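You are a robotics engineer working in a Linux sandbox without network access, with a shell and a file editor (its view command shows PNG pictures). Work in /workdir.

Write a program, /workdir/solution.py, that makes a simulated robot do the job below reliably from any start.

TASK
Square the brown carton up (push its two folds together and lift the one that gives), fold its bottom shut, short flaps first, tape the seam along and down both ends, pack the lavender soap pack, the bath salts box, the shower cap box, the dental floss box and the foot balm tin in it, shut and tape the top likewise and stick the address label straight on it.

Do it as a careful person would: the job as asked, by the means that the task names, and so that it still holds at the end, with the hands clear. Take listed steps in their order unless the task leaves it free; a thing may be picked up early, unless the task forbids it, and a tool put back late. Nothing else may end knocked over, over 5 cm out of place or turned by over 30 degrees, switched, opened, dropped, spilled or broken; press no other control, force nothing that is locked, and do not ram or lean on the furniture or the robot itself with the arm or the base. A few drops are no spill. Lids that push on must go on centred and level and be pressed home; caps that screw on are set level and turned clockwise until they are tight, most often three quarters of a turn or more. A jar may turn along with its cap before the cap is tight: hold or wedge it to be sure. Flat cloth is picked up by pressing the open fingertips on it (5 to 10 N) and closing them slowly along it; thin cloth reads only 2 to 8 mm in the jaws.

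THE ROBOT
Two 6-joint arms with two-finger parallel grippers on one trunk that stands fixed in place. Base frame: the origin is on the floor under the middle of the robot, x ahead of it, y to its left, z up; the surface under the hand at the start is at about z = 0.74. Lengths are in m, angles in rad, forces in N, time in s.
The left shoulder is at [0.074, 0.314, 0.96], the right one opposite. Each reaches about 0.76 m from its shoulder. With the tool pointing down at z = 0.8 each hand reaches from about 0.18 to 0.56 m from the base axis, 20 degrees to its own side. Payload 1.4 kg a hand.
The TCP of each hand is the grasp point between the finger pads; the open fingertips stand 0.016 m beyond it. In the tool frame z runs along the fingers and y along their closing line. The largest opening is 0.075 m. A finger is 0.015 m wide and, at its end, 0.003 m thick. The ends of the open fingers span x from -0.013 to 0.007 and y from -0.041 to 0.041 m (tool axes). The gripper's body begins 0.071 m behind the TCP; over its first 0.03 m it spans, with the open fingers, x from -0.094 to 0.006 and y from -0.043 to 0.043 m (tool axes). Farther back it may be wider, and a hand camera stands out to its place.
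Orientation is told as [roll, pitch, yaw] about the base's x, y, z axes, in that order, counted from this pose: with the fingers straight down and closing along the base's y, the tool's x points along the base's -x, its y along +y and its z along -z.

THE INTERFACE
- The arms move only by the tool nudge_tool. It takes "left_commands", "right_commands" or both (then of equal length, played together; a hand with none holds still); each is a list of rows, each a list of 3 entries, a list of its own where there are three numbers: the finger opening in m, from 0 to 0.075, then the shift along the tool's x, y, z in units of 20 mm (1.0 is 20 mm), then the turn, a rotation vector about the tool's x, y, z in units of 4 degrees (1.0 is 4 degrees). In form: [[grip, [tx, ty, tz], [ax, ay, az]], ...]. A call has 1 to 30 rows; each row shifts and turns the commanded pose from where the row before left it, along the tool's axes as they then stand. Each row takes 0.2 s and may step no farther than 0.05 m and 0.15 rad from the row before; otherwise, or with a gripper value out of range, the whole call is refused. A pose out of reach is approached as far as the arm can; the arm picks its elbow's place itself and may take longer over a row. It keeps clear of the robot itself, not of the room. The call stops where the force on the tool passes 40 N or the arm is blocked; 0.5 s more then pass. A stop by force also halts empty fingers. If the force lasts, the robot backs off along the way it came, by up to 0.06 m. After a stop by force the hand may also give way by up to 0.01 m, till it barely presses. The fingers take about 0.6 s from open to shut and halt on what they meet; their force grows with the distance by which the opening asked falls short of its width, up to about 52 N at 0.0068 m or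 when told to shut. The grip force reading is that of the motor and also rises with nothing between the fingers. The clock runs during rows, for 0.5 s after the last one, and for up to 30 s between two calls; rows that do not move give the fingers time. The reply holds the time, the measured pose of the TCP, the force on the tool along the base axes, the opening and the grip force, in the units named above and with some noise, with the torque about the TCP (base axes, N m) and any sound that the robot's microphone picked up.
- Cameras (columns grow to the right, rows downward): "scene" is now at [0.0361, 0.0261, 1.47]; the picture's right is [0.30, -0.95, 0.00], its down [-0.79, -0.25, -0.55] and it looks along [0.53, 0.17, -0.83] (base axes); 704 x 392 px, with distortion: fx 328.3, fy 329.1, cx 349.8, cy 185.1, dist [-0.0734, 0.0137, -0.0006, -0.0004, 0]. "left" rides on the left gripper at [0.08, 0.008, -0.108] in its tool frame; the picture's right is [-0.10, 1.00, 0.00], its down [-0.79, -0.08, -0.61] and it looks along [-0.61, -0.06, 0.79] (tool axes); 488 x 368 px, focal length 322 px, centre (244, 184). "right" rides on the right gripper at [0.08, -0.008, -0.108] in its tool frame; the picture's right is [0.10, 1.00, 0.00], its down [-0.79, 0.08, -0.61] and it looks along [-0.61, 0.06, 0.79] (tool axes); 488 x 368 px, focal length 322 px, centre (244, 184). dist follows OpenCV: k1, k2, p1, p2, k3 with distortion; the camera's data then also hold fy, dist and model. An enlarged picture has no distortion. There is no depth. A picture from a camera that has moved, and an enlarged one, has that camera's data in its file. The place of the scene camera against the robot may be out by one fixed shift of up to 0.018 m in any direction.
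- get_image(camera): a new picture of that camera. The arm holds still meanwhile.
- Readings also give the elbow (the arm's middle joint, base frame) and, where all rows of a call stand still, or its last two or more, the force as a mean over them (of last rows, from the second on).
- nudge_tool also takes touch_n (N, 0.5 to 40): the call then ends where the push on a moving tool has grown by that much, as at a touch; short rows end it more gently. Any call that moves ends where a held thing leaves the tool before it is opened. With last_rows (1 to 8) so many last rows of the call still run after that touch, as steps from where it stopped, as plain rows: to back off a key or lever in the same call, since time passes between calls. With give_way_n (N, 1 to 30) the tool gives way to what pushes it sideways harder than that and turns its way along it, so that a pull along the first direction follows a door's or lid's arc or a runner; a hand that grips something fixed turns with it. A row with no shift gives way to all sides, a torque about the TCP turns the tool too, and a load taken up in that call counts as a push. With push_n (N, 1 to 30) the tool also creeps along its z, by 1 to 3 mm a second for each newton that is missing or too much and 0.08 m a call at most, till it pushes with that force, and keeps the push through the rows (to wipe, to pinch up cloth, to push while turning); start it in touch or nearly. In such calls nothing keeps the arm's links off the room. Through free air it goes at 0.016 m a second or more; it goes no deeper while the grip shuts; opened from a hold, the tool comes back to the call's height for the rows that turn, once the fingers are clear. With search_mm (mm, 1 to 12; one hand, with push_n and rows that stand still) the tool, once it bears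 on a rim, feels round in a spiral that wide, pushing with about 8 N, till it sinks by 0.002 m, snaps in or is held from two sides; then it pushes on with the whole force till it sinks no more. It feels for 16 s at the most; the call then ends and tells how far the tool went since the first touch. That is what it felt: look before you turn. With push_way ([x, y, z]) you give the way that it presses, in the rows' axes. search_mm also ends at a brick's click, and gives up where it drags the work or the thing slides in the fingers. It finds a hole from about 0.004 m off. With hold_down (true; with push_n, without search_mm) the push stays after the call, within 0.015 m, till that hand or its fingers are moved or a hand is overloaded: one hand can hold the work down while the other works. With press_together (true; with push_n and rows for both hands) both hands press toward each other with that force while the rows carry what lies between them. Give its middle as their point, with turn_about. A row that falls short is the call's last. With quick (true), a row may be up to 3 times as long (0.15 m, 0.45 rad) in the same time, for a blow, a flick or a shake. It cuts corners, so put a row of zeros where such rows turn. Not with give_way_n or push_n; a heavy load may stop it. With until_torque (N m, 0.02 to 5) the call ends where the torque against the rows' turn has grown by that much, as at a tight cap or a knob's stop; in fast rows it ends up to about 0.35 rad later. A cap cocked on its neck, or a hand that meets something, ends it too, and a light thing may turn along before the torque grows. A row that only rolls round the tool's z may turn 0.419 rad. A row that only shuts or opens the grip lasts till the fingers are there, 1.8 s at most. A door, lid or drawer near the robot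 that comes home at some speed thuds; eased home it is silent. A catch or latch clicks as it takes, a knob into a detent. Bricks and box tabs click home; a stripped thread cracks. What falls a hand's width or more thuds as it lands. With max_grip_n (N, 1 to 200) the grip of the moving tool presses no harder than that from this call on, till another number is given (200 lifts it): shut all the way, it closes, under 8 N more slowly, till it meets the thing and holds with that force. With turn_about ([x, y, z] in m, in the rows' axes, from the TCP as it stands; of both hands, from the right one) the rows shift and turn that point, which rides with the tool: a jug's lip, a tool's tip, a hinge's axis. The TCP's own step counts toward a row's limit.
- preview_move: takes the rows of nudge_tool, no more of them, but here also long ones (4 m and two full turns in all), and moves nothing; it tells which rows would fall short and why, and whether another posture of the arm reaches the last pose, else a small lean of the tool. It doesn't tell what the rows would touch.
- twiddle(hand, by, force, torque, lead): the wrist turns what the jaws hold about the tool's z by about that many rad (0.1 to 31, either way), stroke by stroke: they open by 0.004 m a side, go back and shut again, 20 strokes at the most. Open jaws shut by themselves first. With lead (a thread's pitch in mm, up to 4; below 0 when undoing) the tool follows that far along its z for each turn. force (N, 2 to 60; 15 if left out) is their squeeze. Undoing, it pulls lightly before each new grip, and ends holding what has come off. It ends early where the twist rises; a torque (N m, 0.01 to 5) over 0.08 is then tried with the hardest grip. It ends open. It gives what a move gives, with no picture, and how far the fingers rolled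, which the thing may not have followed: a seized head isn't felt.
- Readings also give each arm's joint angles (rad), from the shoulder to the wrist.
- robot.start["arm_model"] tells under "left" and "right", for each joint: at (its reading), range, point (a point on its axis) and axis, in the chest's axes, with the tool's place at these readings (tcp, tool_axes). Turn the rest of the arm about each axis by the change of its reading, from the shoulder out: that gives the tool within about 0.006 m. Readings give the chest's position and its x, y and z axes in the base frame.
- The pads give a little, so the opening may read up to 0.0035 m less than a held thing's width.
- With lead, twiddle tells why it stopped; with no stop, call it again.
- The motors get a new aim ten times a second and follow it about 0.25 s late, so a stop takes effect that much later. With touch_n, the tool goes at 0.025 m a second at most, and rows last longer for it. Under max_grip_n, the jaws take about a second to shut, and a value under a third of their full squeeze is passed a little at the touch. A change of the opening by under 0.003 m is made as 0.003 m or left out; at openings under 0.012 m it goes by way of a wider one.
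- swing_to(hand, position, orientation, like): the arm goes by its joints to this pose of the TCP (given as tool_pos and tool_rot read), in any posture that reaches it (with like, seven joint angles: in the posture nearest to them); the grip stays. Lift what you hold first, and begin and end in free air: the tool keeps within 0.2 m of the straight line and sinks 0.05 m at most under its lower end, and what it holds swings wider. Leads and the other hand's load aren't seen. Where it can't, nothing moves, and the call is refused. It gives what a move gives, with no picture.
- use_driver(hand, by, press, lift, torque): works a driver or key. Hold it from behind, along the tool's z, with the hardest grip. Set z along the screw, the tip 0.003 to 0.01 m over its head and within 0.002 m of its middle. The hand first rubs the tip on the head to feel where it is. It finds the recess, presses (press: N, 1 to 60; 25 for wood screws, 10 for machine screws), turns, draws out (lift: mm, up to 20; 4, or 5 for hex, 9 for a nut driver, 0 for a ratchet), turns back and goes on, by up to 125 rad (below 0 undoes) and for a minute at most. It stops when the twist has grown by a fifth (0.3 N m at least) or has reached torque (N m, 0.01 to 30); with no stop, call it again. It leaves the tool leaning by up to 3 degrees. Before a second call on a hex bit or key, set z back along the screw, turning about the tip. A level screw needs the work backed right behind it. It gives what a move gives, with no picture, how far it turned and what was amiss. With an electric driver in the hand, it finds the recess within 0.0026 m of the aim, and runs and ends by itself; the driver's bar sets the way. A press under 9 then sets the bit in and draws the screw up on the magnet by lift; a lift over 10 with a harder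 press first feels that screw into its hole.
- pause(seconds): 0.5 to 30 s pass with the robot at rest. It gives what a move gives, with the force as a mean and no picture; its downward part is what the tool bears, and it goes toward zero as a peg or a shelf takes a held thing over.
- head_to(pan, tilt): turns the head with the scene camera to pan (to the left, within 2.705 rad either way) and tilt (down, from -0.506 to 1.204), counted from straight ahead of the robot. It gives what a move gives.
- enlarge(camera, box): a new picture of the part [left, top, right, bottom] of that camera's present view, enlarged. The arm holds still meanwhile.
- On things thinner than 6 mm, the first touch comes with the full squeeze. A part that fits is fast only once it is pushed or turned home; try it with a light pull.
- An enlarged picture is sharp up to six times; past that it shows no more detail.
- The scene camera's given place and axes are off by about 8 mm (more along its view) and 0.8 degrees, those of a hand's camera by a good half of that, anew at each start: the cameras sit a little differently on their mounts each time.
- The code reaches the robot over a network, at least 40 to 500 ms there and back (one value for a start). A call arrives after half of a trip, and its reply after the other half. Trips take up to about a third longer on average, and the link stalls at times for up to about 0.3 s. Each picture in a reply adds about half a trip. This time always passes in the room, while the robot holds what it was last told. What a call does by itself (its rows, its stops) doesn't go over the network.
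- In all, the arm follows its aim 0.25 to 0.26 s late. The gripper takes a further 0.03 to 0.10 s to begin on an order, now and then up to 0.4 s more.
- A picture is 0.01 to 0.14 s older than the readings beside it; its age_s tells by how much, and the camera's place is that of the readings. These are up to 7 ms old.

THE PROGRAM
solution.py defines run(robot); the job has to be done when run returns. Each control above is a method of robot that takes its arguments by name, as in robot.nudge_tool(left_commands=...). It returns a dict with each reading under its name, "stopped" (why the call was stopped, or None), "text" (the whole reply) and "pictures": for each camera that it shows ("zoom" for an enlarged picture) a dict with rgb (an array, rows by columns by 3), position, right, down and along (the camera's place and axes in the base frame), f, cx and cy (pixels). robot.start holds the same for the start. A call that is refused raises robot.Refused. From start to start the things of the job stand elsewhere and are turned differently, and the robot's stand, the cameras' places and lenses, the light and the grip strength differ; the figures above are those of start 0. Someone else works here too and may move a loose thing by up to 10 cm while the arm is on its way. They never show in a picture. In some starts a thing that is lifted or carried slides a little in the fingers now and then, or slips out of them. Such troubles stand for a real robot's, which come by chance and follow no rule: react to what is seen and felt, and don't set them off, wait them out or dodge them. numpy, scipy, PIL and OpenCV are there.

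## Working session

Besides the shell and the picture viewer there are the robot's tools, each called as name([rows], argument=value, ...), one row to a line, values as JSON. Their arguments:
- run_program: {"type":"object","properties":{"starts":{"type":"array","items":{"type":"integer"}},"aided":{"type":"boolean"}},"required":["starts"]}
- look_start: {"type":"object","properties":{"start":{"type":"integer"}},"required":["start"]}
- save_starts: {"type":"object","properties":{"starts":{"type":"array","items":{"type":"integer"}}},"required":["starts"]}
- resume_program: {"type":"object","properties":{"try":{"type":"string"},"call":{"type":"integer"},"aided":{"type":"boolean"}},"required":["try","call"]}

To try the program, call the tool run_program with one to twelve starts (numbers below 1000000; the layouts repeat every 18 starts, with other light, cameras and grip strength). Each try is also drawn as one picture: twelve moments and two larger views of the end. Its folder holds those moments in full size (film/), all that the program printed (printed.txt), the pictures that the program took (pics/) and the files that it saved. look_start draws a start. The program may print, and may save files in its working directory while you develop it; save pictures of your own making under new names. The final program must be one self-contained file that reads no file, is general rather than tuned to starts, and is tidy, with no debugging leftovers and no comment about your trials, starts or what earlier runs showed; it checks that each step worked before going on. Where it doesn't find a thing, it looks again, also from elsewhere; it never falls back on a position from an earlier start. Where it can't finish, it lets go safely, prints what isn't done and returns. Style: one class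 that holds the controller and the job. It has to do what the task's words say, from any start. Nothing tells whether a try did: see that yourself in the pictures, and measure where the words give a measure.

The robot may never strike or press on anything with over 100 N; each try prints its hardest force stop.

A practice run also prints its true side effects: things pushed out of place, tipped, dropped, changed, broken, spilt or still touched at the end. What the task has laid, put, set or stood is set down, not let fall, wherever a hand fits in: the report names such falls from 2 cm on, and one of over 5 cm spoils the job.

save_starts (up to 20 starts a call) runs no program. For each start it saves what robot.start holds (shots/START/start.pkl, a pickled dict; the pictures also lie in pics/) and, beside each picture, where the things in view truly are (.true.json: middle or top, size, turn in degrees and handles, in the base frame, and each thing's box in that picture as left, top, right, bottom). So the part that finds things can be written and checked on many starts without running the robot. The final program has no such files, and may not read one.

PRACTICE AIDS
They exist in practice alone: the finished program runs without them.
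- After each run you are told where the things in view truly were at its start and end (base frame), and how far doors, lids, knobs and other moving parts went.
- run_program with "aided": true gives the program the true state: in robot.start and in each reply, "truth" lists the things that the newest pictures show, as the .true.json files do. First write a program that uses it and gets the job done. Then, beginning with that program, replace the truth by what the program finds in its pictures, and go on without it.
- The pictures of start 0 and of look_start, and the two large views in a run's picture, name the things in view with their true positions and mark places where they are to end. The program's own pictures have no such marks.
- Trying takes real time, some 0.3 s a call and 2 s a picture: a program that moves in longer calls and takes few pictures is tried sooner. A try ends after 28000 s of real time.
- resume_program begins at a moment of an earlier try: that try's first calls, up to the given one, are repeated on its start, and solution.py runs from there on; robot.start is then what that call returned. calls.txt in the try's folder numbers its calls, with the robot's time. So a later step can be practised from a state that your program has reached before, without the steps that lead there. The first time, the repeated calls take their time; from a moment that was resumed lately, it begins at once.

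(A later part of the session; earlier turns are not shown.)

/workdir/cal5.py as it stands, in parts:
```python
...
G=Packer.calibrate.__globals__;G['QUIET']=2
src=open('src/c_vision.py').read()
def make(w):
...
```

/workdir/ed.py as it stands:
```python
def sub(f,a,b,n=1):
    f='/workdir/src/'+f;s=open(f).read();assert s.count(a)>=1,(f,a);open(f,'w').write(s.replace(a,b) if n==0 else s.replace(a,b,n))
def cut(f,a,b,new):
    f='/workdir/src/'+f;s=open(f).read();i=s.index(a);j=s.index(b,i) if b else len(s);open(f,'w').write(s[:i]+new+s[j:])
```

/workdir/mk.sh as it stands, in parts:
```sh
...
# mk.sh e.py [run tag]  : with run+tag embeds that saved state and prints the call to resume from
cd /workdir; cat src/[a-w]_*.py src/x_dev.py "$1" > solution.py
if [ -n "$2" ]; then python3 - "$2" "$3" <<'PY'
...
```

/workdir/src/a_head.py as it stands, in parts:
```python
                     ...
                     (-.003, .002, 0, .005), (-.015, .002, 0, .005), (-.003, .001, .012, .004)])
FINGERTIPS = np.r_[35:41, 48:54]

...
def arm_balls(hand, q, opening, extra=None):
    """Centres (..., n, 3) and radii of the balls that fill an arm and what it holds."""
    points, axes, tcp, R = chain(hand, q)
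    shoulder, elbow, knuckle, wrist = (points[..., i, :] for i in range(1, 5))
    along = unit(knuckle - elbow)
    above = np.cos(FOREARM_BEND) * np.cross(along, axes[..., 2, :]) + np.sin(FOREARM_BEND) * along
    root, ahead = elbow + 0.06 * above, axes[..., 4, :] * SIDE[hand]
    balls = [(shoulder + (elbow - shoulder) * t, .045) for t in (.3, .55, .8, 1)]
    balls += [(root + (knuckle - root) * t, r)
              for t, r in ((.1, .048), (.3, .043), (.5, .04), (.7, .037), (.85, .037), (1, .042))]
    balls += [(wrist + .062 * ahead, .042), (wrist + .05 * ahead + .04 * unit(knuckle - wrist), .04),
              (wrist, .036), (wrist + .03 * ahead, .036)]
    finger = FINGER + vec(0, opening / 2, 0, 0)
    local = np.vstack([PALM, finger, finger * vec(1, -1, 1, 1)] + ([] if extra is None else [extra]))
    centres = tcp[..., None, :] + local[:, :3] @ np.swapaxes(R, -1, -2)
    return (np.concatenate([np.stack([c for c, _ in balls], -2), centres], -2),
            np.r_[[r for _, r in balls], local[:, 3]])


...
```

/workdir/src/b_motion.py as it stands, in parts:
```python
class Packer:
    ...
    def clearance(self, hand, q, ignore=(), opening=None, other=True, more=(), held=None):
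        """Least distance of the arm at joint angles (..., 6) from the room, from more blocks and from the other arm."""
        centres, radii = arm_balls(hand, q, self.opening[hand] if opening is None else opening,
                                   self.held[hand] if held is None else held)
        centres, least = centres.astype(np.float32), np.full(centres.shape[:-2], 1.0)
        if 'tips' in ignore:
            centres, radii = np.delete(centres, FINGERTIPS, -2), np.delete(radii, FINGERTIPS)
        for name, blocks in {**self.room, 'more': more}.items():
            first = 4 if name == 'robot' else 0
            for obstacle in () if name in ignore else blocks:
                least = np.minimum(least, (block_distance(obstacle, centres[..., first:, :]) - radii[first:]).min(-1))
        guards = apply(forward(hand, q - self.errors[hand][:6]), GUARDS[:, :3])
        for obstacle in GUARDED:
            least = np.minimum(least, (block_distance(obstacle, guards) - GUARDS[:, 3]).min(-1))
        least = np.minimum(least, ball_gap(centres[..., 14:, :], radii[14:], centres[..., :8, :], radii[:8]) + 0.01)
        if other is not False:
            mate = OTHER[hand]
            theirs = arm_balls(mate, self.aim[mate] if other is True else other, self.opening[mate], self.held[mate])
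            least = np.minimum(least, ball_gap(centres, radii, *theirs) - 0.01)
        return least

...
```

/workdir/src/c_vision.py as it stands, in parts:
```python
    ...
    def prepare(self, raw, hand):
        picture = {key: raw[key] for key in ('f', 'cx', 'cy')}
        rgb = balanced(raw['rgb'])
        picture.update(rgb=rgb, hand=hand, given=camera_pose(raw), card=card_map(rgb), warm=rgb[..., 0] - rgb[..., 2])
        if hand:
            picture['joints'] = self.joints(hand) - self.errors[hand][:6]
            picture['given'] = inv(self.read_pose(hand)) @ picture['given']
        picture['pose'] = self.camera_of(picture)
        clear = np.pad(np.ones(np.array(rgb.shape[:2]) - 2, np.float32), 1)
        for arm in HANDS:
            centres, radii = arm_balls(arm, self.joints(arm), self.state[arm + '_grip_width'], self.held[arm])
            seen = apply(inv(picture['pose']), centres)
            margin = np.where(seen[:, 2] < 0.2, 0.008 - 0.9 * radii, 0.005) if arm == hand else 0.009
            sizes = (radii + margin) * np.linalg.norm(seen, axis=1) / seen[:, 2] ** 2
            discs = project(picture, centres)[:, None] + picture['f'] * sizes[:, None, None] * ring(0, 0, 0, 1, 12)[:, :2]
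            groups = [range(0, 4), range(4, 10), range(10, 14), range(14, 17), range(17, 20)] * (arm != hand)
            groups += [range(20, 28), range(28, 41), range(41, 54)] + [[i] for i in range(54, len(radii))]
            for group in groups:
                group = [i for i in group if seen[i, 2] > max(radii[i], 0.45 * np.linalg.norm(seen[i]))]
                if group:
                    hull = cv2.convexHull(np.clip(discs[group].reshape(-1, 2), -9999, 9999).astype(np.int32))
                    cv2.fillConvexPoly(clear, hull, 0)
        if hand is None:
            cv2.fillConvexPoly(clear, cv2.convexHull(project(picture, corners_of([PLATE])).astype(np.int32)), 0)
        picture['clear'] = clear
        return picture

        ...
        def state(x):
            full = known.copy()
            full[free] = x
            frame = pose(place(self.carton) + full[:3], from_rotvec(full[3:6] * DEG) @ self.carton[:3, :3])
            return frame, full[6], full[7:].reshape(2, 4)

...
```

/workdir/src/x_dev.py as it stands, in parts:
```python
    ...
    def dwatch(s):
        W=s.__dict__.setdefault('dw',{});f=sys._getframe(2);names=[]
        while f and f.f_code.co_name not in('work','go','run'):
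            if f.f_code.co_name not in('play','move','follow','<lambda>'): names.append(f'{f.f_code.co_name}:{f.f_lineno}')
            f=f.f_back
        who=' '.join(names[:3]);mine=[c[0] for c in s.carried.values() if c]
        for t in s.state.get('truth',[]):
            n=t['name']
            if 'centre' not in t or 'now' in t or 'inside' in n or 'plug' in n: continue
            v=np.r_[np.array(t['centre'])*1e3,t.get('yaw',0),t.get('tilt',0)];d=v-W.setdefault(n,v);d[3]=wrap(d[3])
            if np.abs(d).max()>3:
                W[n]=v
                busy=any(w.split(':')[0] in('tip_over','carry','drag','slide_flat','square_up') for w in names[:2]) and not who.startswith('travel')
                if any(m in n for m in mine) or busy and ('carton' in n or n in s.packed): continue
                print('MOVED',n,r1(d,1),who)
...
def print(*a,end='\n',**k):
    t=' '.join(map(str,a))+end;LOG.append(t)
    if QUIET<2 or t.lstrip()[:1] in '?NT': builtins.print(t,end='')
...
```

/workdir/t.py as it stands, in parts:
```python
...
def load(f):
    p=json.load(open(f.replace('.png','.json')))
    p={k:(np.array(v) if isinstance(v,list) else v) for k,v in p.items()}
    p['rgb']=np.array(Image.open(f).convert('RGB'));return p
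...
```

```bash
cd /workdir && python3 - <<'E'
from ed import *
sub('a_head.py','''    balls += [(root + (knuckle - root) * t, r)
''','''    balls += [(elbow + (knuckle - elbow) * t + 0.01 * above, r) for t, r in ((.22, .052), (.44, .044))]
    balls += [(root + (knuckle - root) * t, r)
''')
sub('a_head.py','FINGERTIPS = np.r_[35:41, 48:54]','''# An arm's balls by their numbers: upper arm, forearm, wrist, palm, camera, rail and the two fingers.
LIMBS = np.split(np.arange(56), (4, 12, 16, 19, 22, 30, 43))
FINGERTIPS = np.r_[LIMBS[6][-6:], LIMBS[7][-6:]]''')
sub('b_motion.py','centres[..., 14:, :], radii[14:], centres[..., :8, :], radii[:8])','centres[..., 16:, :], radii[16:], centres[..., :10, :], radii[:10])')
sub('c_vision.py','''            groups = [range(0, 4), range(4, 10), range(10, 14), range(14, 17), range(17, 20)] * (arm != hand)
            groups += [range(20, 28), range(28, 41), range(41, 54)] + [[i] for i in range(54, len(radii))]
            for group in groups:
''','''            for group in LIMBS[5 * (arm == hand):] + [[i] for i in range(LIMBS[-1][-1] + 1, len(radii))]:
''')
sub('x_dev.py','''        who=' '.join(names[:3]);''','''        who=' '.join(names[:3]);[print('?said',l[:110],who) for l in s.state['text'].split('\\n') if l and not l.startswith(('clock','left_','right_','left joints','right joints','chest','head pan','heard','truth','(')) and not s.state['stopped']];''')
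E
ls shots/6/pics; python3 - <<'E'
import json,glob
for f in glob.glob('/workdir/shots/6/pics/*scene*.true.json'):
    for t in json.load(open(f)) if isinstance(json.load(open(f)),list) else json.load(open(f))['things']:
        if 'flap' not in t['name'] and 'wall' not in t['name']: print(t['name'],t.get('centre'),t.get('yaw'))
E
```

```text
000_left.json
000_left.png
000_left.true.json
000_right.json
000_right.png
000_right.true.json
000_scene.json
000_scene.png
000_scene.true.json
lavender soap pack [0.339, -0.041, 0.754] 102.0
brown carton inside None -140.0
bath salts box [0.385, -0.117, 0.759] -140.0
shower cap box [0.449, -0.18, 0.751] -132.0
dental floss box [0.518, -0.11, 0.75] 18.0
foot balm tin [0.419, 0.04, 0.752] -81.0
address label [0.251, -0.619, 0.815] -135.0
label feeder [0.269, -0.637, 0.777] -135.0
```

View /workdir/shots/6/pics/000_scene.png

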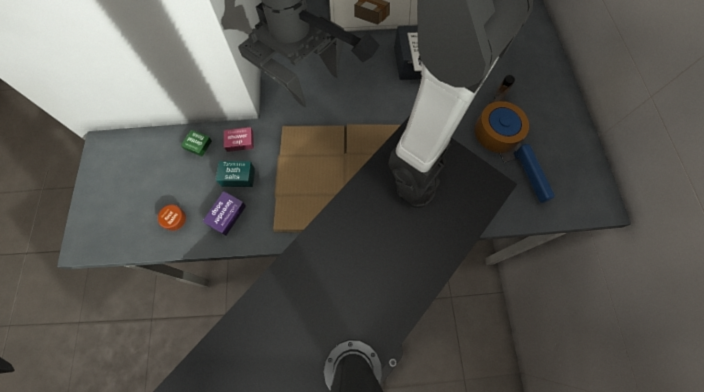

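```bash
cd /workdir && sed -n 1,51p src/e_move.py; sed -n 68,310p src/e_move.py
```

```text
    # ---------------------------------------------------------------- moving the carton between both hands

    def is_shut(self):
        return self.flaps[UPPER, ::2].min() > 75

    def hull(self):
        """The block that holds the carton, in the carton's frame."""
        corners = corners_of(carton_panels(self.shear, self.flaps))
        return block(corners.min(0), corners.max(0))

    def standing_room(self, cartons, more=()):
        """The room that the standing carton and its upper flaps have at some poses."""
        middle, half = block((-0.114, -0.079, -0.126), (0.114, 0.079, 0.05))
        flaps = corners_of(placed(cartons, carton_panels(self.shear, self.flaps)[4:8]))
        return np.minimum(self.berth(cartons @ middle, half, more), self.free_space(flaps) - 0.01)

    def best_place(self, rating, ranges, enough, period):
        """The x, y and yaw at which the carton stands best for a step, as near as can be to where it is."""
        near, now = self.carton, yaw_of(self.carton)

        def anywhere(x, y, yaw, *choice):
            carton = flat_pose(x, y, yaw, near[2, 3])
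            away = np.hypot(x - near[0, 3], y - near[1, 3]) + 0.002 * np.abs(yaw - now)
            room = self.standing_room(carton, placed(self.homes['gun'], GUN_BLOCKS))
            return np.minimum(rating(carton, *choice), room) - 0.005 * away[:, 0]

        spot, rate = self.search(anywhere, [(0.28, 0.52), (-0.28, 0.15), (now - period / 2, now + period / 2)] + ranges, enough)
        print('!there', np.round(spot, 3), r1([rate]))
        return spot[:3], rate

    def arrange(self, rating, ranges, enough, period=180):
        """The best numbers for a step, as rating(carton, *numbers) judges. Where need be, the carton is moved first."""
        for attempt in range(5):
            choice, rate = self.search(lambda *choice: rating(self.carton, *choice), ranges, enough)
            print('!here', np.round(choice, 3), r1([rate]))
            if rate >= (-0.006 if self.is_shut() and not self.packed else enough):
                return choice
            spot, better = self.best_place(rating, ranges, enough, period)
            if rate >= max(better - 0.001 - 0.002 * attempt, enough - 0.012):
                return choice
            if self.is_shut():
                self.slide(spot, period, 2 * HINGE[0] + CARD, (0.095, 0.055))
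                self.look_over()
            else:
                self.drag(*spot, period)
        raise Trouble('there is no place on the table where the arms can work on the carton')

    def flap_hold(self, wall, along, side, skew):
        return flap_frame(self.shear, wall, self.flaps[UPPER, wall]) @ flap_grip(along, GRIP_DEPTH, side, skew)

            return
        self.flaps = flaps(x)
        self.read_flaps({**picture, 'pose': camera(picture, x)}, 12)
        self.trim(hand, self.trims[hand] + x[:6])

    def take_flap(self, hand, hold):
        """Grips a flap at a hold that is given in the carton's frame."""
        self.travel(hand, self.carton @ hold @ moved(0, 0, -0.05), 0.04)
        self.glance(hand)
        self.follow(hand, self.carton @ hold @ moved(0, 0, vec(-0.046, -0.042, -0.036, -0.028, -0.018, -0.008, 0)))
        self.grip(hand, 0, max_grip_n=200)
        self.check_flap(hand)

    def has_flap(self, hand):
        self.rep('flap',0)
        return 0.001 < self.state[hand + '_grip_width'] < 0.008

    def check_flap(self, hand):
        if not self.has_flap(hand):
            raise Trouble('the flap is not between the fingers')

    def leave_flap(self, hand, distance=0.048):
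        self.grip(hand, 0.024)
        self.move(hand, self.aimed(hand) @ moved(0, 0, -distance), 0.012)

    def dragging_rates(self, cartons, tried=True):
        """The room that each of the grips for dragging has on a way of the carton, as far as they are to be tried."""
        panels = carton_panels(self.shear, self.flaps)[:8]
        rates = np.where(np.broadcast_to(tried, (len(DRAGGERS), len(DRAG_GRIPS))), 0.0, -1)
        for (hand, wall), row in zip(DRAGGERS, rates):
            poses, some = cartons @ self.flap_hold(wall, *DRAG_GRIPS.T[..., None]), row == 0
            row[some] = np.minimum(inverse(hand, poses[some])[1].min(-1), 0)
            if (some := row == 0).any():
                others = placed(cartons, panels[4:4 + wall] + panels[5 + wall:])
                row[some] = np.minimum(self.rate(hand, poses[some], (), opening=0.03, other=False, more=others),
                                       self.rate(hand, poses[some, -1:] @ moved(0, 0, -0.05), (), opening=0.036, other=False))
        return np.minimum(rates, 0.008) - 0.003 * np.abs(DRAG_GRIPS[:, 0])

    def plan_dragging(self, x, y, yaw, period):
        """The first leg and its grip, on the shortest way over some random stops to near a place and turn."""
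        height = self.carton[2, 3]
        goals = vec(x, y, yaw + period * np.arange(60)) + np.linspace(0, (0.03, 0.04, 12), 60) * self.random.normal(size=(60, 3))
        stops = np.vstack([goals, self.random.uniform((0.3, -0.28, 0), (0.54, 0.15, 360), (900, 3))])
        stops = stops[self.standing_room(flat_pose(*stops.T[..., None], height)) > -0.004][:260]
        stops = np.vstack([(*self.carton[:2, 3], yaw_of(self.carton)), stops])
        rates = np.array([self.dragging_rates(flat_pose(*stop, height)[None]) for stop in stops], np.float32)
        rooms = np.array([np.minimum(one, rates).max((1, 2)) for one in rates])
        legs, grips = wrap(stops - stops[:, None]), {}
        misses = np.hypot(*(stops[:, :2] - (x, y)).T) + 0.002 * np.abs(wrap(stops[:, 2] - yaw, period))

        def way(a, b, count):
            return flat_pose(*(stops[a] + np.linspace(0, legs[a, b], count)).T, height)

        for _ in range(400):
            costs = 1 + np.linalg.norm(legs * (2, 2, 0.002), axis=2) + 300 * np.maximum(0.006 - rooms, 0)
            totals, before = dijkstra(costs, indices=0, return_predecessors=True)
            path = [1 + (totals + 40 * misses)[1:].argmin()]
            while path[0]:
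                path.insert(0, before[path[0]])
            unchecked = [leg for leg in zip(path, path[1:]) if leg not in grips]
            if not unchecked:
                break
            for a, b in unchecked:
                cartons, both = way(a, b, 8)[1:], np.minimum(rates[a], rates[b])
                grips[a, b] = np.minimum(self.dragging_rates(cartons, both > -0.006), both)
                rooms[a, b] = min(grips[a, b].max(), self.standing_room(cartons) + 0.008)
        self.demand(rooms[0, path[1]], 'move the carton')
        dragger, grip = divmod(grips[0, path[1]].argmax(), len(DRAG_GRIPS))
        print('!drag', _, r1(rooms[path[:-1], path[1:]]), *DRAGGERS[dragger], np.round(DRAG_GRIPS[grip], 2), *[r1(stops[k] * (1, 1, .001)) for k in path[1:]], r1([misses[path[-1]]]))
        return way(0, path[1], max(14, int(abs(legs[0, path[1], 2]) / 5))), *DRAGGERS[dragger], DRAG_GRIPS[grip]

    def drag(self, *goal):
        """Takes the carton by a long flap and slides it toward a place and turn."""
        cartons, hand, wall, grip = self.plan_dragging(*goal)
        hold = self.flap_hold(wall, *grip)
        self.park(OTHER[hand])
        self.take_flap(hand, hold)
        cartons = pose(np.linspace(place(self.carton - cartons[0]), 0, len(cartons))) @ cartons
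        self.follow(hand, raised(cartons, 0.005) @ hold, push=0.5 * self.weight * Z)
        self.carton = cartons[-1]
        self.move(hand, raised(self.carton, -0.001) @ hold)
        self.leave_flap(hand)
        self.look_over()

    def berth(self, T, half, more=()):
        """The room that a block has on its way (..., poses, 4, 4), less a margin: to the things and the table's edge."""
        points = rim_of(T, half)
        small = corners_of([part for name in THINGS for part in self.room.get(name, ())] + list(more))
        gap = np.minimum(self.free_space(points), block_distance((T, half), small).min((-1, -2)))
        return np.minimum(gap - 0.012, self.on_table(points).min((-1, -2)) + 0.01)

    def tipped(self, start, way, counts, end_x, end_y, turn):
        """The carton's poses through a quarter turn about its short axis, close over the table."""
        (middle, half), x, y = self.hull(), start[..., 0, 3], start[..., 1, 3]
        keys = [(x, y, 0, 0, 0)] * 2 + [((x + end_x) / 2, (y + end_y) / 2, turn / 2, 45, 0.012), (end_x, end_y, turn, 90, 0)]
        x, y, yaw, roll, lift = glide(keys, counts)
        carton = flat_pose(x, y, yaw) @ pose(R=start[..., :3, :3]) @ spun(Y, way * roll)
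        return raised(carton, TABLE + lift - corners_of([(carton @ middle, half)])[..., 2].min(-1))

    def tipping_rate(self, hand, hold, cartons, other=False):
        """The room for a hand that tips the carton. Where given, the other hand's joints count at the start."""
        (middle, half), poses = self.hull(), cartons @ hold
        ends = poses[:, ::4] @ moved(0, 0, -0.05)
        rooms = [self.rate(hand, poses, (), opening=0.004, other=False, more=placed(cartons, carton_panels(90.0)[:4])),
                 self.rate(hand, ends, (), opening=0.036, other=False),
                 self.berth(cartons[:, 1:] @ middle, half) - 0.005]
        if other is not False:
            rooms.append(self.rate(hand, joined(poses[:, :1], poses[:, :1], ends[:, :1]), (), opening=0.036, other=other))
        return np.min(rooms, 0)

    def upright_rate(self, hand, wall, start, way, mate, along, side, skew, *end):
        """How well a hand takes the carton, which stands on its end, over from its mate's pose and tips it upright."""
        cartons, mates = self.tipped(start, way, (1, 2, 2), *end), mate @ moved(0, 0, vec(0, -0.06, 0))
        room = self.tipping_rate(hand, self.flap_hold(wall, along, side, skew), cartons, inverse(OTHER[hand], mates)[0])
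        return np.minimum(room, 0.012) + 0.1 * self.packing_rate(cartons[:, -1:])

    def tip_over(self, hand, hold, way, end):
        """Turns the carton, which a hand holds by a flap, through a quarter turn and sets it down."""
        cartons = self.tipped(self.carton, way, (1, 9, 9), *end)
        self.stands = [cartons[-1], self.carton]
        self.load[hand] = np.r_[self.weight * 0.7 * Z, place(inv(hold))]
        self.follow(hand, raised(cartons, 0.003) @ hold)
        self.load[hand], self.carton = None, cartons[-1]
        self.move(hand, raised(self.carton, -0.001) @ hold, 0.002)
        self.check_flap(hand)

    def press_on(self, hand, hold):
        self.move(hand, hold, 0.008)
        self.follow(hand, [hold] * 3, push=np.outer(vec(0.3, 0.7, 1), -HOLD_DOWN * Z))

    def ease_off(self, hand):
        """Ends a push and draws the fingers off along their own length, so that the card does not come along."""
        hold = self.aimed(hand)
        self.follow(hand, [hold, hold] + list(hold @ moved(0, 0, vec(-0.005, -0.011, -0.018))) + [lifted(hold)])

    def hold_down(self, hand, mates, push):
        """Presses a hand on the taped top, clear of the other hand's poses and ready to bear that hand's push."""
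        top = self.carton @ spun(X, 180) @ moved(0, 0, HINGE[0] + CARD / 2)
        mate, near = inverse(OTHER[hand], mates)[0], apply(inv(top), place(mates[-1]))
        mate[1] += bend_for(OTHER[hand], mate[1], push)

        def rating(x, y, azimuth, tilt, spin):
            hold = pressing(top, x, y, azimuth, tilt, spin)
            room = self.rate(hand, joined(hold, hold, lifted(hold)), push=-HOLD_DOWN * Z - push, opening=HOLD_OPENING,
                             other=mate, more=self.panels()[:4])
            return np.minimum(room, 0.015) - (5e-5 * tilt + 0.02 * np.abs(x - near[0] / 2) + 0.1 * np.abs(y - 0.7 * near[1]))[:, 0]

        choice, rate = self.search(rating, [(-0.08, 0.08), (-0.055, 0.055), (-180, 180), (0, 55), (-180, 180)], 0.005)
        print('!hold', np.round(choice, 2), r1([rate]))
        self.demand(rate + 0.01, 'hold the carton down')
        self.travel(hand, lifted(pressing(top, *choice)), HOLD_OPENING)
        self.press_on(hand, pressing(top, *choice))

    def corner_rate(self, hand, carton, wall, end):
        """The room for a hand that comes to the end of a lower long flap. The carton's z points down."""
        poses = carton @ moved(end * (1 - wall) * vec(0, 0.045), 0, 0) @ corner_grip(wall, end, 0.03, 50)
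        return self.rate(hand, poses, ('table',), other=False)

    def plan_turning(self):
        """The hand, the wall, the corner and the numbers with which the carton is best stood on an end wall."""
        def best(hand, wall, end, next_wall):
            def rating(height, tilt, *choice):
                hold, way = corner_grip(wall, end, height, tilt), end * (1 - wall)
                cartons = self.tipped(self.carton, way, (1, 2, 2), *choice[:3])
                entry = self.carton @ moved(0.045 * way, 0, 0) @ hold
                return np.min([self.tipping_rate(hand, hold, cartons) + 0.004, self.rate(hand, entry, other=False),
                               self.upright_rate(OTHER[hand], next_wall, cartons[:, -1:], way, cartons[:, -1:] @ hold,
                                                 *choice[3:])], 0)

            choice, rate = self.search(rating, [(0.022, 0.033), (46, 58)] + TIPPING_RANGES[3:] + TIPPING_RANGES, 0.004)
            return rate, hand, wall, end, choice

        options = [best(hand, wall, end, next_wall) for hand in HANDS for wall in (FRONT, BACK) for end in (-1, 1)
                   if self.corner_rate(hand, self.carton, wall, end) > -0.015
                   for next_wall in (FRONT, BACK)]
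        return max(options, key=lambda option: option[0], default=[-1, 'left', 0, 0, 0])

    def stand_on_end(self):
        """One hand holds the carton down; the other reaches in at a lower long flap's end, tips it by that and keeps hold."""
        rate, hand, wall, end, choice = self.plan_turning()
        print('!end', r1([rate]), hand, wall, end, np.round(choice, 2))
        self.demand(rate, 'turn the carton over')
        hold, outward = corner_grip(wall, end, *choice[:2]), (self.carton @ wall_frame(90.0, wall))[:3, 0] * end
        gaps, mate = np.linspace(0.045, 0, 10), OTHER[hand]
        entry, pushes = pose(np.outer(gaps, outward)), np.outer(np.clip(1 - gaps / 0.025, 0, 1), -3.5 * outward)
        self.travel(hand, entry[0] @ self.carton @ hold, 0.028)
        self.hold_down(mate, entry[[0, -1, -1]] @ self.carton @ hold, pushes[-1])
        self.glance(hand)
        self.play({hand: self.steps(hand, entry @ self.carton @ hold, push=pushes),
                   mate: self.steps(mate, [self.aimed(mate)] * len(gaps), push=-pushes - HOLD_DOWN * Z)})
        self.follow(hand, [self.aimed(hand)] * 2, 0, push=pushes[-1], max_grip_n=200)
        self.play({hand: self.steps(hand, [self.aimed(hand)]), mate: self.steps(mate, [self.aimed(mate)], push=-HOLD_DOWN * Z)})
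        if not self.has_flap(hand):
            self.follow(hand, entry[::-1] @ self.aimed(hand), 0.012)
        self.ease_off(mate)
        self.park(mate)
        self.check_flap(hand)
        self.tip_over(hand, hold, end * (1 - wall), choice[2:5])
        return hand

    def stand_upright(self, holder):
        """Takes the carton, which stands on its end, over from the hand that may still hold it, and tips it upright."""
        way = np.sign(self.carton[2, 0])

        def best(hand, wall):
            choice, rate = self.search(lambda *choice: self.upright_rate(hand, wall, self.carton, way, self.aimed(OTHER[hand]), *choice),
                                       TIPPING_RANGES, 0.004)
            return rate, hand, wall, choice

        for attempt in range(4):
            self.survey([self.scene_picture(place(self.carton), 0.24)], (0.012, 0.012, 0), (1, 1, 5), 0, [[3, 8] * 2, [0] * 4],
                        (30, 20, 12, 6, 3, 3))
            options = [best(hand, wall) for hand in HANDS if hand != holder for wall in (FRONT, BACK)]
            rate, hand, wall, choice = max(options, key=lambda option: option[0])
            print('!upright', r1([rate]), hand, wall, np.round(choice, 2))
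            hold = self.flap_hold(wall, *choice[:3])
            with suppress(Trouble):
                self.take_flap(hand, hold)
                break
            print('?handover')
            self.leave_flap(hand)
            self.park(hand)
        if holder:
            self.leave_flap(holder, 0.07)
            self.park(holder)
        self.check_flap(hand)
        self.tip_over(hand, hold, way, choice[3:])
        self.leave_flap(hand)

    def turn_over(self):
        """Turns the carton onto its taped bottom in two quarter turns, from however it stands by now."""
        if self.is_shut():
            self.carton, self.shear, self.flaps = self.carton @ spun(Y, 180), 90.0, np.array([[0.0] * 4, [90.0] * 4])
        for self.carton in self.stands:
            with suppress(Trouble):
                self.look_over(2, 0)
                break
        holder = self.stand_on_end() if self.carton[2, 2] < -0.5 else None
        if self.carton[2, 2] < 0.5:
            self.stand_upright(holder)
        self.carton = flat_pose(*self.carton[:2, 3], yaw_of(self.carton), TABLE + HINGE[0] + CARD / 2)
        self.look_over(5)
```

```bash
cd /workdir && grep -H "^? step\|^?desync\|^?look\|^?press\|^?flap\|^?face" runs/102_start{8,10,11,12,13,15,16,17,2}/log.txt | grep -v floss | sed 's/runs.102_start//;s/.log.txt//' | cut -c1-170
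```

```text
10:? step 3 the flap is not between the fingers fold_short_flaps:1626 arrange:1755 drag:1853 take_flap:1788
10:? step 7 the flap is not between the fingers turn_over:2014 stand_on_end:1973 check_flap:1796
10:? step 7 the flap is not between the fingers turn_over:2014 stand_on_end:1973 check_flap:1796
10:? step 10 the flap is not between the fingers pack:2342 arrange:1755 drag:1853 take_flap:1788
15:? step 10 the carton has been moved pack:2342 arrange:1755 drag:1853 take_flap:1785
15:? step 10 the flap is not between the fingers pack:2342 arrange:1755 drag:1853 take_flap:1788
15:? step 10 the flap is not between the fingers pack:2342 arrange:1755 drag:1853 take_flap:1788
16:? step 12 the foot balm tin is not between the fingers pack:2362 take:2032 check_grip:2046
17:? step 2 the back flap has not come up square_up:1573 raise_flap:1456
17:? step 2 there is no room to square the carton up square_up:1575 plan_squaring:1518 demand:851
17:? step 7 the flap is not between the fingers turn_over:2014 stand_on_end:1973 check_flap:1796
17:? step 7 the flap is not between the fingers turn_over:2014 stand_on_end:1973 check_flap:1796
```

```bash
cd /workdir && for r in 10 15 17; do echo == $r; grep -B6 "^? step .*\(between the fingers\|carton has been moved\)" runs/102_start$r/log.txt | grep -v "^seen\|^!ripple\|^!survey\|^!here\|^!there\|^--" | sed 's/^\(? step [0-9]*\).*/\1/' | cut -c1-190; done
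```

```text
== 10
!drag 9 [5] right 2 [ 0.08 -1.   63.  ] [356, -131, 616] [3]
MOVED brown carton [-3, -5, 3, 0, 2] travel:924 take_flap:1784 drag:1853
!glance right [0, 3, -1] [0, 0, 0, 0] [7, 91]
flap l[450,-310,133]F[0,0,-2]w39.5 r[-82,104,95]F[1,0,2]w0.0 BBF=-54.1 C[455,-83,866]y138t90 
? step 3
!cmdgap [10, 418, 75] stand_on_end 1965
MOVED brown carton [6, -1, 0, 1, 0] stand_on_end:1965 turn_over:2014
!cmdgap [10, 418, 75] stand_on_end 1967
flap l[-27,-58,-56]F[0,0,-11]w39.2 r[-92,-80,97]F[0,-1,0]w0.0 C[488,-98,866]y151t90 FTF=3.9 RBF=93.5 
flap l[-430,-418,-137]F[0,0,-3]w39.8 r[-134,-77,94]F[0,0,0]w12.0 C[486,-98,866]y152t90 RBF=93.5 
? step 7
~ [0, -2, 3, -2, 0, 0]!glance right [0, 1, 1] [0, 0, 0, 0] [5, 94]
MOVED brown carton [4, -3, 0, 1, 0] stand_on_end:1965 turn_over:2014
flap l[-41,-56,-56]F[0,1,-11]w38.9 r[-97,-79,100]F[-3,-1,0]w0.0 C[493,-101,866]y152t90 FTF=3.4 RBF=93.5 
MOVED brown carton [0, -4, 0, 0, 0] ease_off:1910 stand_on_end:1971 turn_over:2014
flap l[-434,-423,-134]F[0,0,0]w39.8 r[-136,-78,95]F[-1,0,0]w12.0 C[492,-104,866]y152t90 RBF=93.5 
? step 7
MOVED brown carton [0, -22, -1, 5, 0] travel:924 take_flap:1784 drag:1853
MOVED lavender soap pack [-2, -28, 0, 5, 0] travel:924 take_flap:1784 drag:1853
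MOVED bath salts box [-5, -19, 0, 6, 0] travel:924 take_flap:1784 drag:1853
!glance left [-8, 10, 6] [0, 0, 3, 0] [23, 30]
flap l[77,77,104]F[0,0,1]w0.0 r[-169,-190,211]F[0,0,3]w23.5 C[393,-292,792]y-159t90 LTF=-4.2 RTF=-5.2 
? step 10
== 15
!drag 1 [8] left 0 [ 0.08 -1.   50.29] [489, -6, -124] [0]
MOVED brown carton [-2, -7, -1, -1, -7] travel:924 take_flap:1784 drag:1853
MOVED lavender soap pack [-1, -2, 4, 0, 7] travel:924 take_flap:1784 drag:1853
MOVED bath salts box [-1, -4, 5, 0, 7] travel:924 take_flap:1784 drag:1853
!glance left [9, 9, 6] [-1, 0, 0, 0] [15, 27]
? step 10
!glance left [11, 9, 6] [0, 0, 0, 0] [16, 25]
MOVED brown carton [3, 5, 1, 0, 7] grip:768 take_flap:1787 drag:1853
MOVED lavender soap pack [1, 3, -5, 0, -7] grip:768 take_flap:1787 drag:1853
MOVED bath salts box [2, 3, -4, 0, -7] grip:768 take_flap:1787 drag:1853
flap l[84,-75,108]F[0,0,1]w0.0 r[-23,-449,208]F[0,0,-1]w45.6 C[451,-127,792]y150t84 LTF=-8.1 RTF=-5.6 
? step 10
MOVED bath salts box [-2, -3, 6, 0, 8] travel:924 take_flap:1784 drag:1853
!glance left [13, 11, 5] [0, 0, 0, 0] [16, 23]
MOVED brown carton [4, 4, 1, 0, 7] grip:768 take_flap:1787 drag:1853
MOVED bath salts box [3, 3, -4, 0, -7] grip:768 take_flap:1787 drag:1853
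flap l[85,-75,107]F[-1,1,1]w0.0 r[38,-429,208]F[0,0,-1]w67.5 C[435,-142,792]y139t85 LTF=-8.1 RTF=-5.6 
? step 10
== 17
flap l[-3,-55,-55]F[1,0,-11]w39.2 r[-93,-93,78]F[-2,0,-1]w0.0 C[464,-38,866]y154t90 RBF=93.6 
!cmdgap [36, 443, 5] stand_on_end 1970
!cmdgap [96, 430, 5] ease_off 1910
!cmdgap [167, 85, 5] travel 924
flap l[-400,-393,-133]F[0,0,1]w39.6 r[-145,-98,76]F[-4,1,-1]w11.9 C[464,-38,866]y154t90 RBF=93.6 
? step 7
flap l[29,-56,-52]F[1,0,-12]w39.2 r[-82,-88,78]F[3,-1,1]w0.0 C[467,-41,866]y153t90 RBF=93.6 
!cmdgap [63, 340, 0] stand_on_end 1970
MOVED brown carton [0, -4, 0, 0, 0] stand_on_end:1970 turn_over:2014
!cmdgap [79, 186, 0] ease_off 1910
!cmdgap [167, 85, 0] travel 924
flap l[-403,-392,-131]F[-1,0,4]w39.6 r[-129,-92,73]F[2,-1,0]w11.9 C[466,-42,866]y153t90 RBF=93.5 
? step 7
```

```bash
cd /workdir && for r in 10 17 8 11 12 13 15 16 2; do echo == $r; sed -n '/^# 7/,/^# 8/p' runs/102_start$r/log.txt | grep "^!end\|^flap\|glance\|^?\|^~" | sed 's/^\(? step [0-9]*\).*/\1/;s/l\[[^ ]* r/r/;s/ [A-Z][A-Z]F=[0-9.-]*//g' | awk '/^!end/{n=0} n++<4' | cut -c1-130; done
```

```text
== 10
!end [6] right 0 -1 [  0.03  49.08   0.39  -0.21 -64.62  -0.05  -0.44 -24.96   0.39  -0.11 -72.61]
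!glance right [-3, 3, -1] [0, 0, 0, 0] [15, 56]
flap r[-92,-80,97]F[0,-1,0]w0.0 C[488,-98,866]y151t90 
flap r[-134,-77,94]F[0,0,0]w12.0 C[486,-98,866]y152t90 
!end [6] right 0 -1 [  0.03  49.03   0.34  -0.21 -83.2   -0.05   0.49  53.9    0.39  -0.1  -48.46]
~ [0, -2, 3, -2, 0, 0]!glance right [0, 1, 1] [0, 0, 0, 0] [5, 94]
flap r[-97,-79,100]F[-3,-1,0]w0.0 C[493,-101,866]y152t90 
flap r[-136,-78,95]F[-1,0,0]w12.0 C[492,-104,866]y152t90 
!end [6] right 0 -1 [  0.03  48.84   0.32  -0.18 -82.52  -0.08   0.84  57.57   0.4   -0.1  -61.14]
!glance right [1, 1, 1] [-2, 0, 0, 0] [9, 91]
flap r[-93,-74,101]F[-1,0,1]w2.5 C[491,-106,866]y153t90 
flap r[-92,-73,101]F[0,0,1]w2.5 C[493,-108,867]y153t90 
== 17
!end [6] right 0 -1 [  0.03  49.07   0.39  -0.26 -59.41   0.04   0.41 -20.76   0.35  -0.1  120.  ]
~ [3, -3, -2, -2, -3, 8]~~ [3, -3, -2, -2, -3, 8]!hold [ -0.     0.05 -22.92  26.34  51.07] [13]
~ [0, -1, 3, -2, 0, 0]!cmdgap [82, 515, 3] press_on 1904
!glance right [-6, 5, -2] [2, 0, 0, 0] [18, 94]
!end [6] right 0 -1 [  0.03  49.06   0.32  -0.18 -66.86  -0.04  -0.28 -15.55   0.36  -0.08 -67.08]
~ [-2, -3, -3, 0, 2, 5]~~ [-2, -3, -3, 0, 2, 5]!hold [  0.03   0.06 -55.15  33.47 -19.62] [12]
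!glance right [-3, 4, 0] [1, 0, 0, 0] [11, 100]
flap r[-82,-88,78]F[3,-1,1]w0.0 C[467,-41,866]y153t90 
!end [6] right 0 -1 [  0.03  49.06   0.35  -0.14 -41.99   0.02   0.37 -20.01   0.4   -0.11 120.  ]
~ [-1, -4, 0, 1, 0, 4]~~ [-1, -4, 0, 1, 0, 4]!hold [  0.     0.06 -33.34  25.2   59.05] [13]
!glance right [-3, 4, 1] [0, 0, 0, 0] [11, 98]
flap r[-99,-79,87]F[-4,1,-1]w2.5 C[467,-43,866]y152t90 
== 8
!end [5] right 0 -1 [  0.03  48.83   0.38  -0.25 -56.19  -0.05  -0.89 -23.96   0.45  -0.03 -59.26]
!glance right [-1, 0, -2] [0, 0, 0, 0] [9, 81]
flap r[-94,-75,103]F[-1,0,1]w2.4 C[513,-49,866]y150t90 
flap r[-92,-75,102]F[0,0,1]w2.4 C[514,-52,867]y149t90 
== 11
!end [6] right 0 -1 [  0.03  49.06   0.37  -0.26 -69.49  -0.05  -0.34 -23.81   0.38  -0.04 -29.18]
!glance right [-3, 1, -1] [0, 0, 0, 0] [7, 100]
flap r[-93,-75,103]F[0,-1,2]w2.6 C[490,-133,866]y150t90 
flap r[-92,-75,102]F[0,-1,2]w2.6 C[490,-135,867]y149t89 
== 12
!end [6] right 0 -1 [  0.03  49.06   0.41  -0.26 -65.51  -0.04   0.67   6.77   0.45   0.03 116.16]
!glance right [-2, 1, -1] [0, 0, 0, 0] [8, 83]
flap r[-96,-75,104]F[-1,-1,2]w2.5 C[504,-54,866]y154t90 
flap r[-93,-74,103]F[0,-1,2]w2.5 C[506,-58,867]y153t90 
== 13
!end [6] right 0 -1 [  0.03  49.06   0.38  -0.16 -59.87  -0.03  -0.57 -24.18   0.39  -0.1  -74.85]
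!glance right [-2, -1, -1] [-1, 0, 0, 0] [7, 85]
flap r[-94,-78,101]F[-1,-1,1]w2.6 C[483,-143,866]y148t90 
flap r[-93,-78,101]F[0,-1,2]w2.6 C[484,-145,867]y147t89 
== 15
!end [6] right 2 1 [  0.03  49.06   0.5   -0.06 -33.09  -0.03  -0.53 -10.41   0.52   0.08 -59.34]
!glance right [2, 0, -2] [0, 0, 0, 0] [8, 86]
flap r[-92,79,102]F[0,-1,1]w2.6 C[557,18,866]y145t90 
flap r[-91,79,101]F[0,-1,1]w2.6 C[558,17,866]y145t90 
== 16
!end [6] right 0 -1 [  0.03  49.05   0.33  -0.28 -55.81   0.    -0.89 -20.98   0.38  -0.08 -66.25]
!glance right [-2, 5, 0] [1, 0, 0, -1] [14, 79]
flap r[-94,-74,99]F[-1,0,0]w2.6 C[528,-99,866]y146t90 
flap r[-91,-75,99]F[0,-1,1]w2.6 C[530,-102,867]y146t90 
== 2
!end [6] right 0 -1 [  0.03  49.07   0.34  -0.19 -40.61   0.01   0.7  -15.16   0.4    0.02 116.69]
!glance right [-2, 0, -3] [0, 0, 0, -1] [9, 87]
flap r[-97,-76,100]F[-2,-1,0]w2.4 C[499,36,866]y153t90 
flap r[-91,-75,100]F[0,-1,1]w2.4 C[505,29,867]y153t90 
```

```bash
cd /workdir; ls; wc -l src/*.py; cat mk.sh; cat e.py
```

```text
__pycache__
an.py
cal.py
cal10.py
cal2.py
cal5.py
cal6.py
cal7.py
cal8.py
cal9.py
cr1.py
cr2.py
dev.py
dry.py
dryall.sh
e.py
e1.py
e2.py
e_probe.py
e_probe2.py
ed.py
fa1.py
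fa2.py
fa3.py
fa4.py
fa5.py
fa6.py
g.py
gl1.py
gl2.py
gl3.py
gl4.py
keep_099.py
keep_102.py
lay
lg.sh
lib.py
m1.py
m10.py
m11.py
m12.py
m13.py
m14.py
m15.py
m16.py
m17.py
m18.py
m2.py
m3.py
m4.py
m5.py
m6.py
m7.py
m8.py
m9.py
mk.sh
mont.py
ov.py
pf.py
pics
pk1.py
pl.py
plan.py
plot.py
pv.py
runs
s1.py
s10.py
s2.py
s3.py
s4.py
s5.py
s6.py
s7.py
s8.py
s9.py
savelay.py
shots
show.sh
solution.py
sq.py
src
src_old
start0
t.py
t1.py
t2.py
t3.py
top.py
v
vis.py
   655 src/a_head.py
   285 src/b_motion.py
   175 src/c_finding.py
   243 src/c_vision.py
   255 src/d_square.py
    99 src/e_fold.py
   310 src/e_move.py
   230 src/f_tape.py
   156 src/g_pack.py
    85 src/h_label.py
    51 src/w_job.py
    90 src/x_dev.py
  2634 total
#!/bin/bash
# mk.sh e.py [run tag]  : with run+tag embeds that saved state and prints the call to resume from
cd /workdir; cat src/[a-w]_*.py src/x_dev.py "$1" > solution.py
if [ -n "$2" ]; then python3 - "$2" "$3" <<'PY'
import sys,glob,base64,pickle,re
d=glob.glob('/workdir/runs/'+sys.argv[1]+'*')[0];f=glob.glob(d+'/**/'+sys.argv[2]+'.pkl',recursive=True)[0];b=open(f,'rb').read()
open('/workdir/solution.py','a').write('\nSTATE=%r\n'%base64.b64encode(b))
c=pickle.loads(b)['_clock'];print(d,c,[l.strip()[:70] for l in open(d+'/calls.txt') if 'pause' in l and any(abs(float(x)-c)<.8 for x in re.findall(r'\d+\.\d+',l))])
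PY
fi
python3 -m py_compile solution.py
TRIES=4;QUIET=2
def run(robot): s=go(robot)
```

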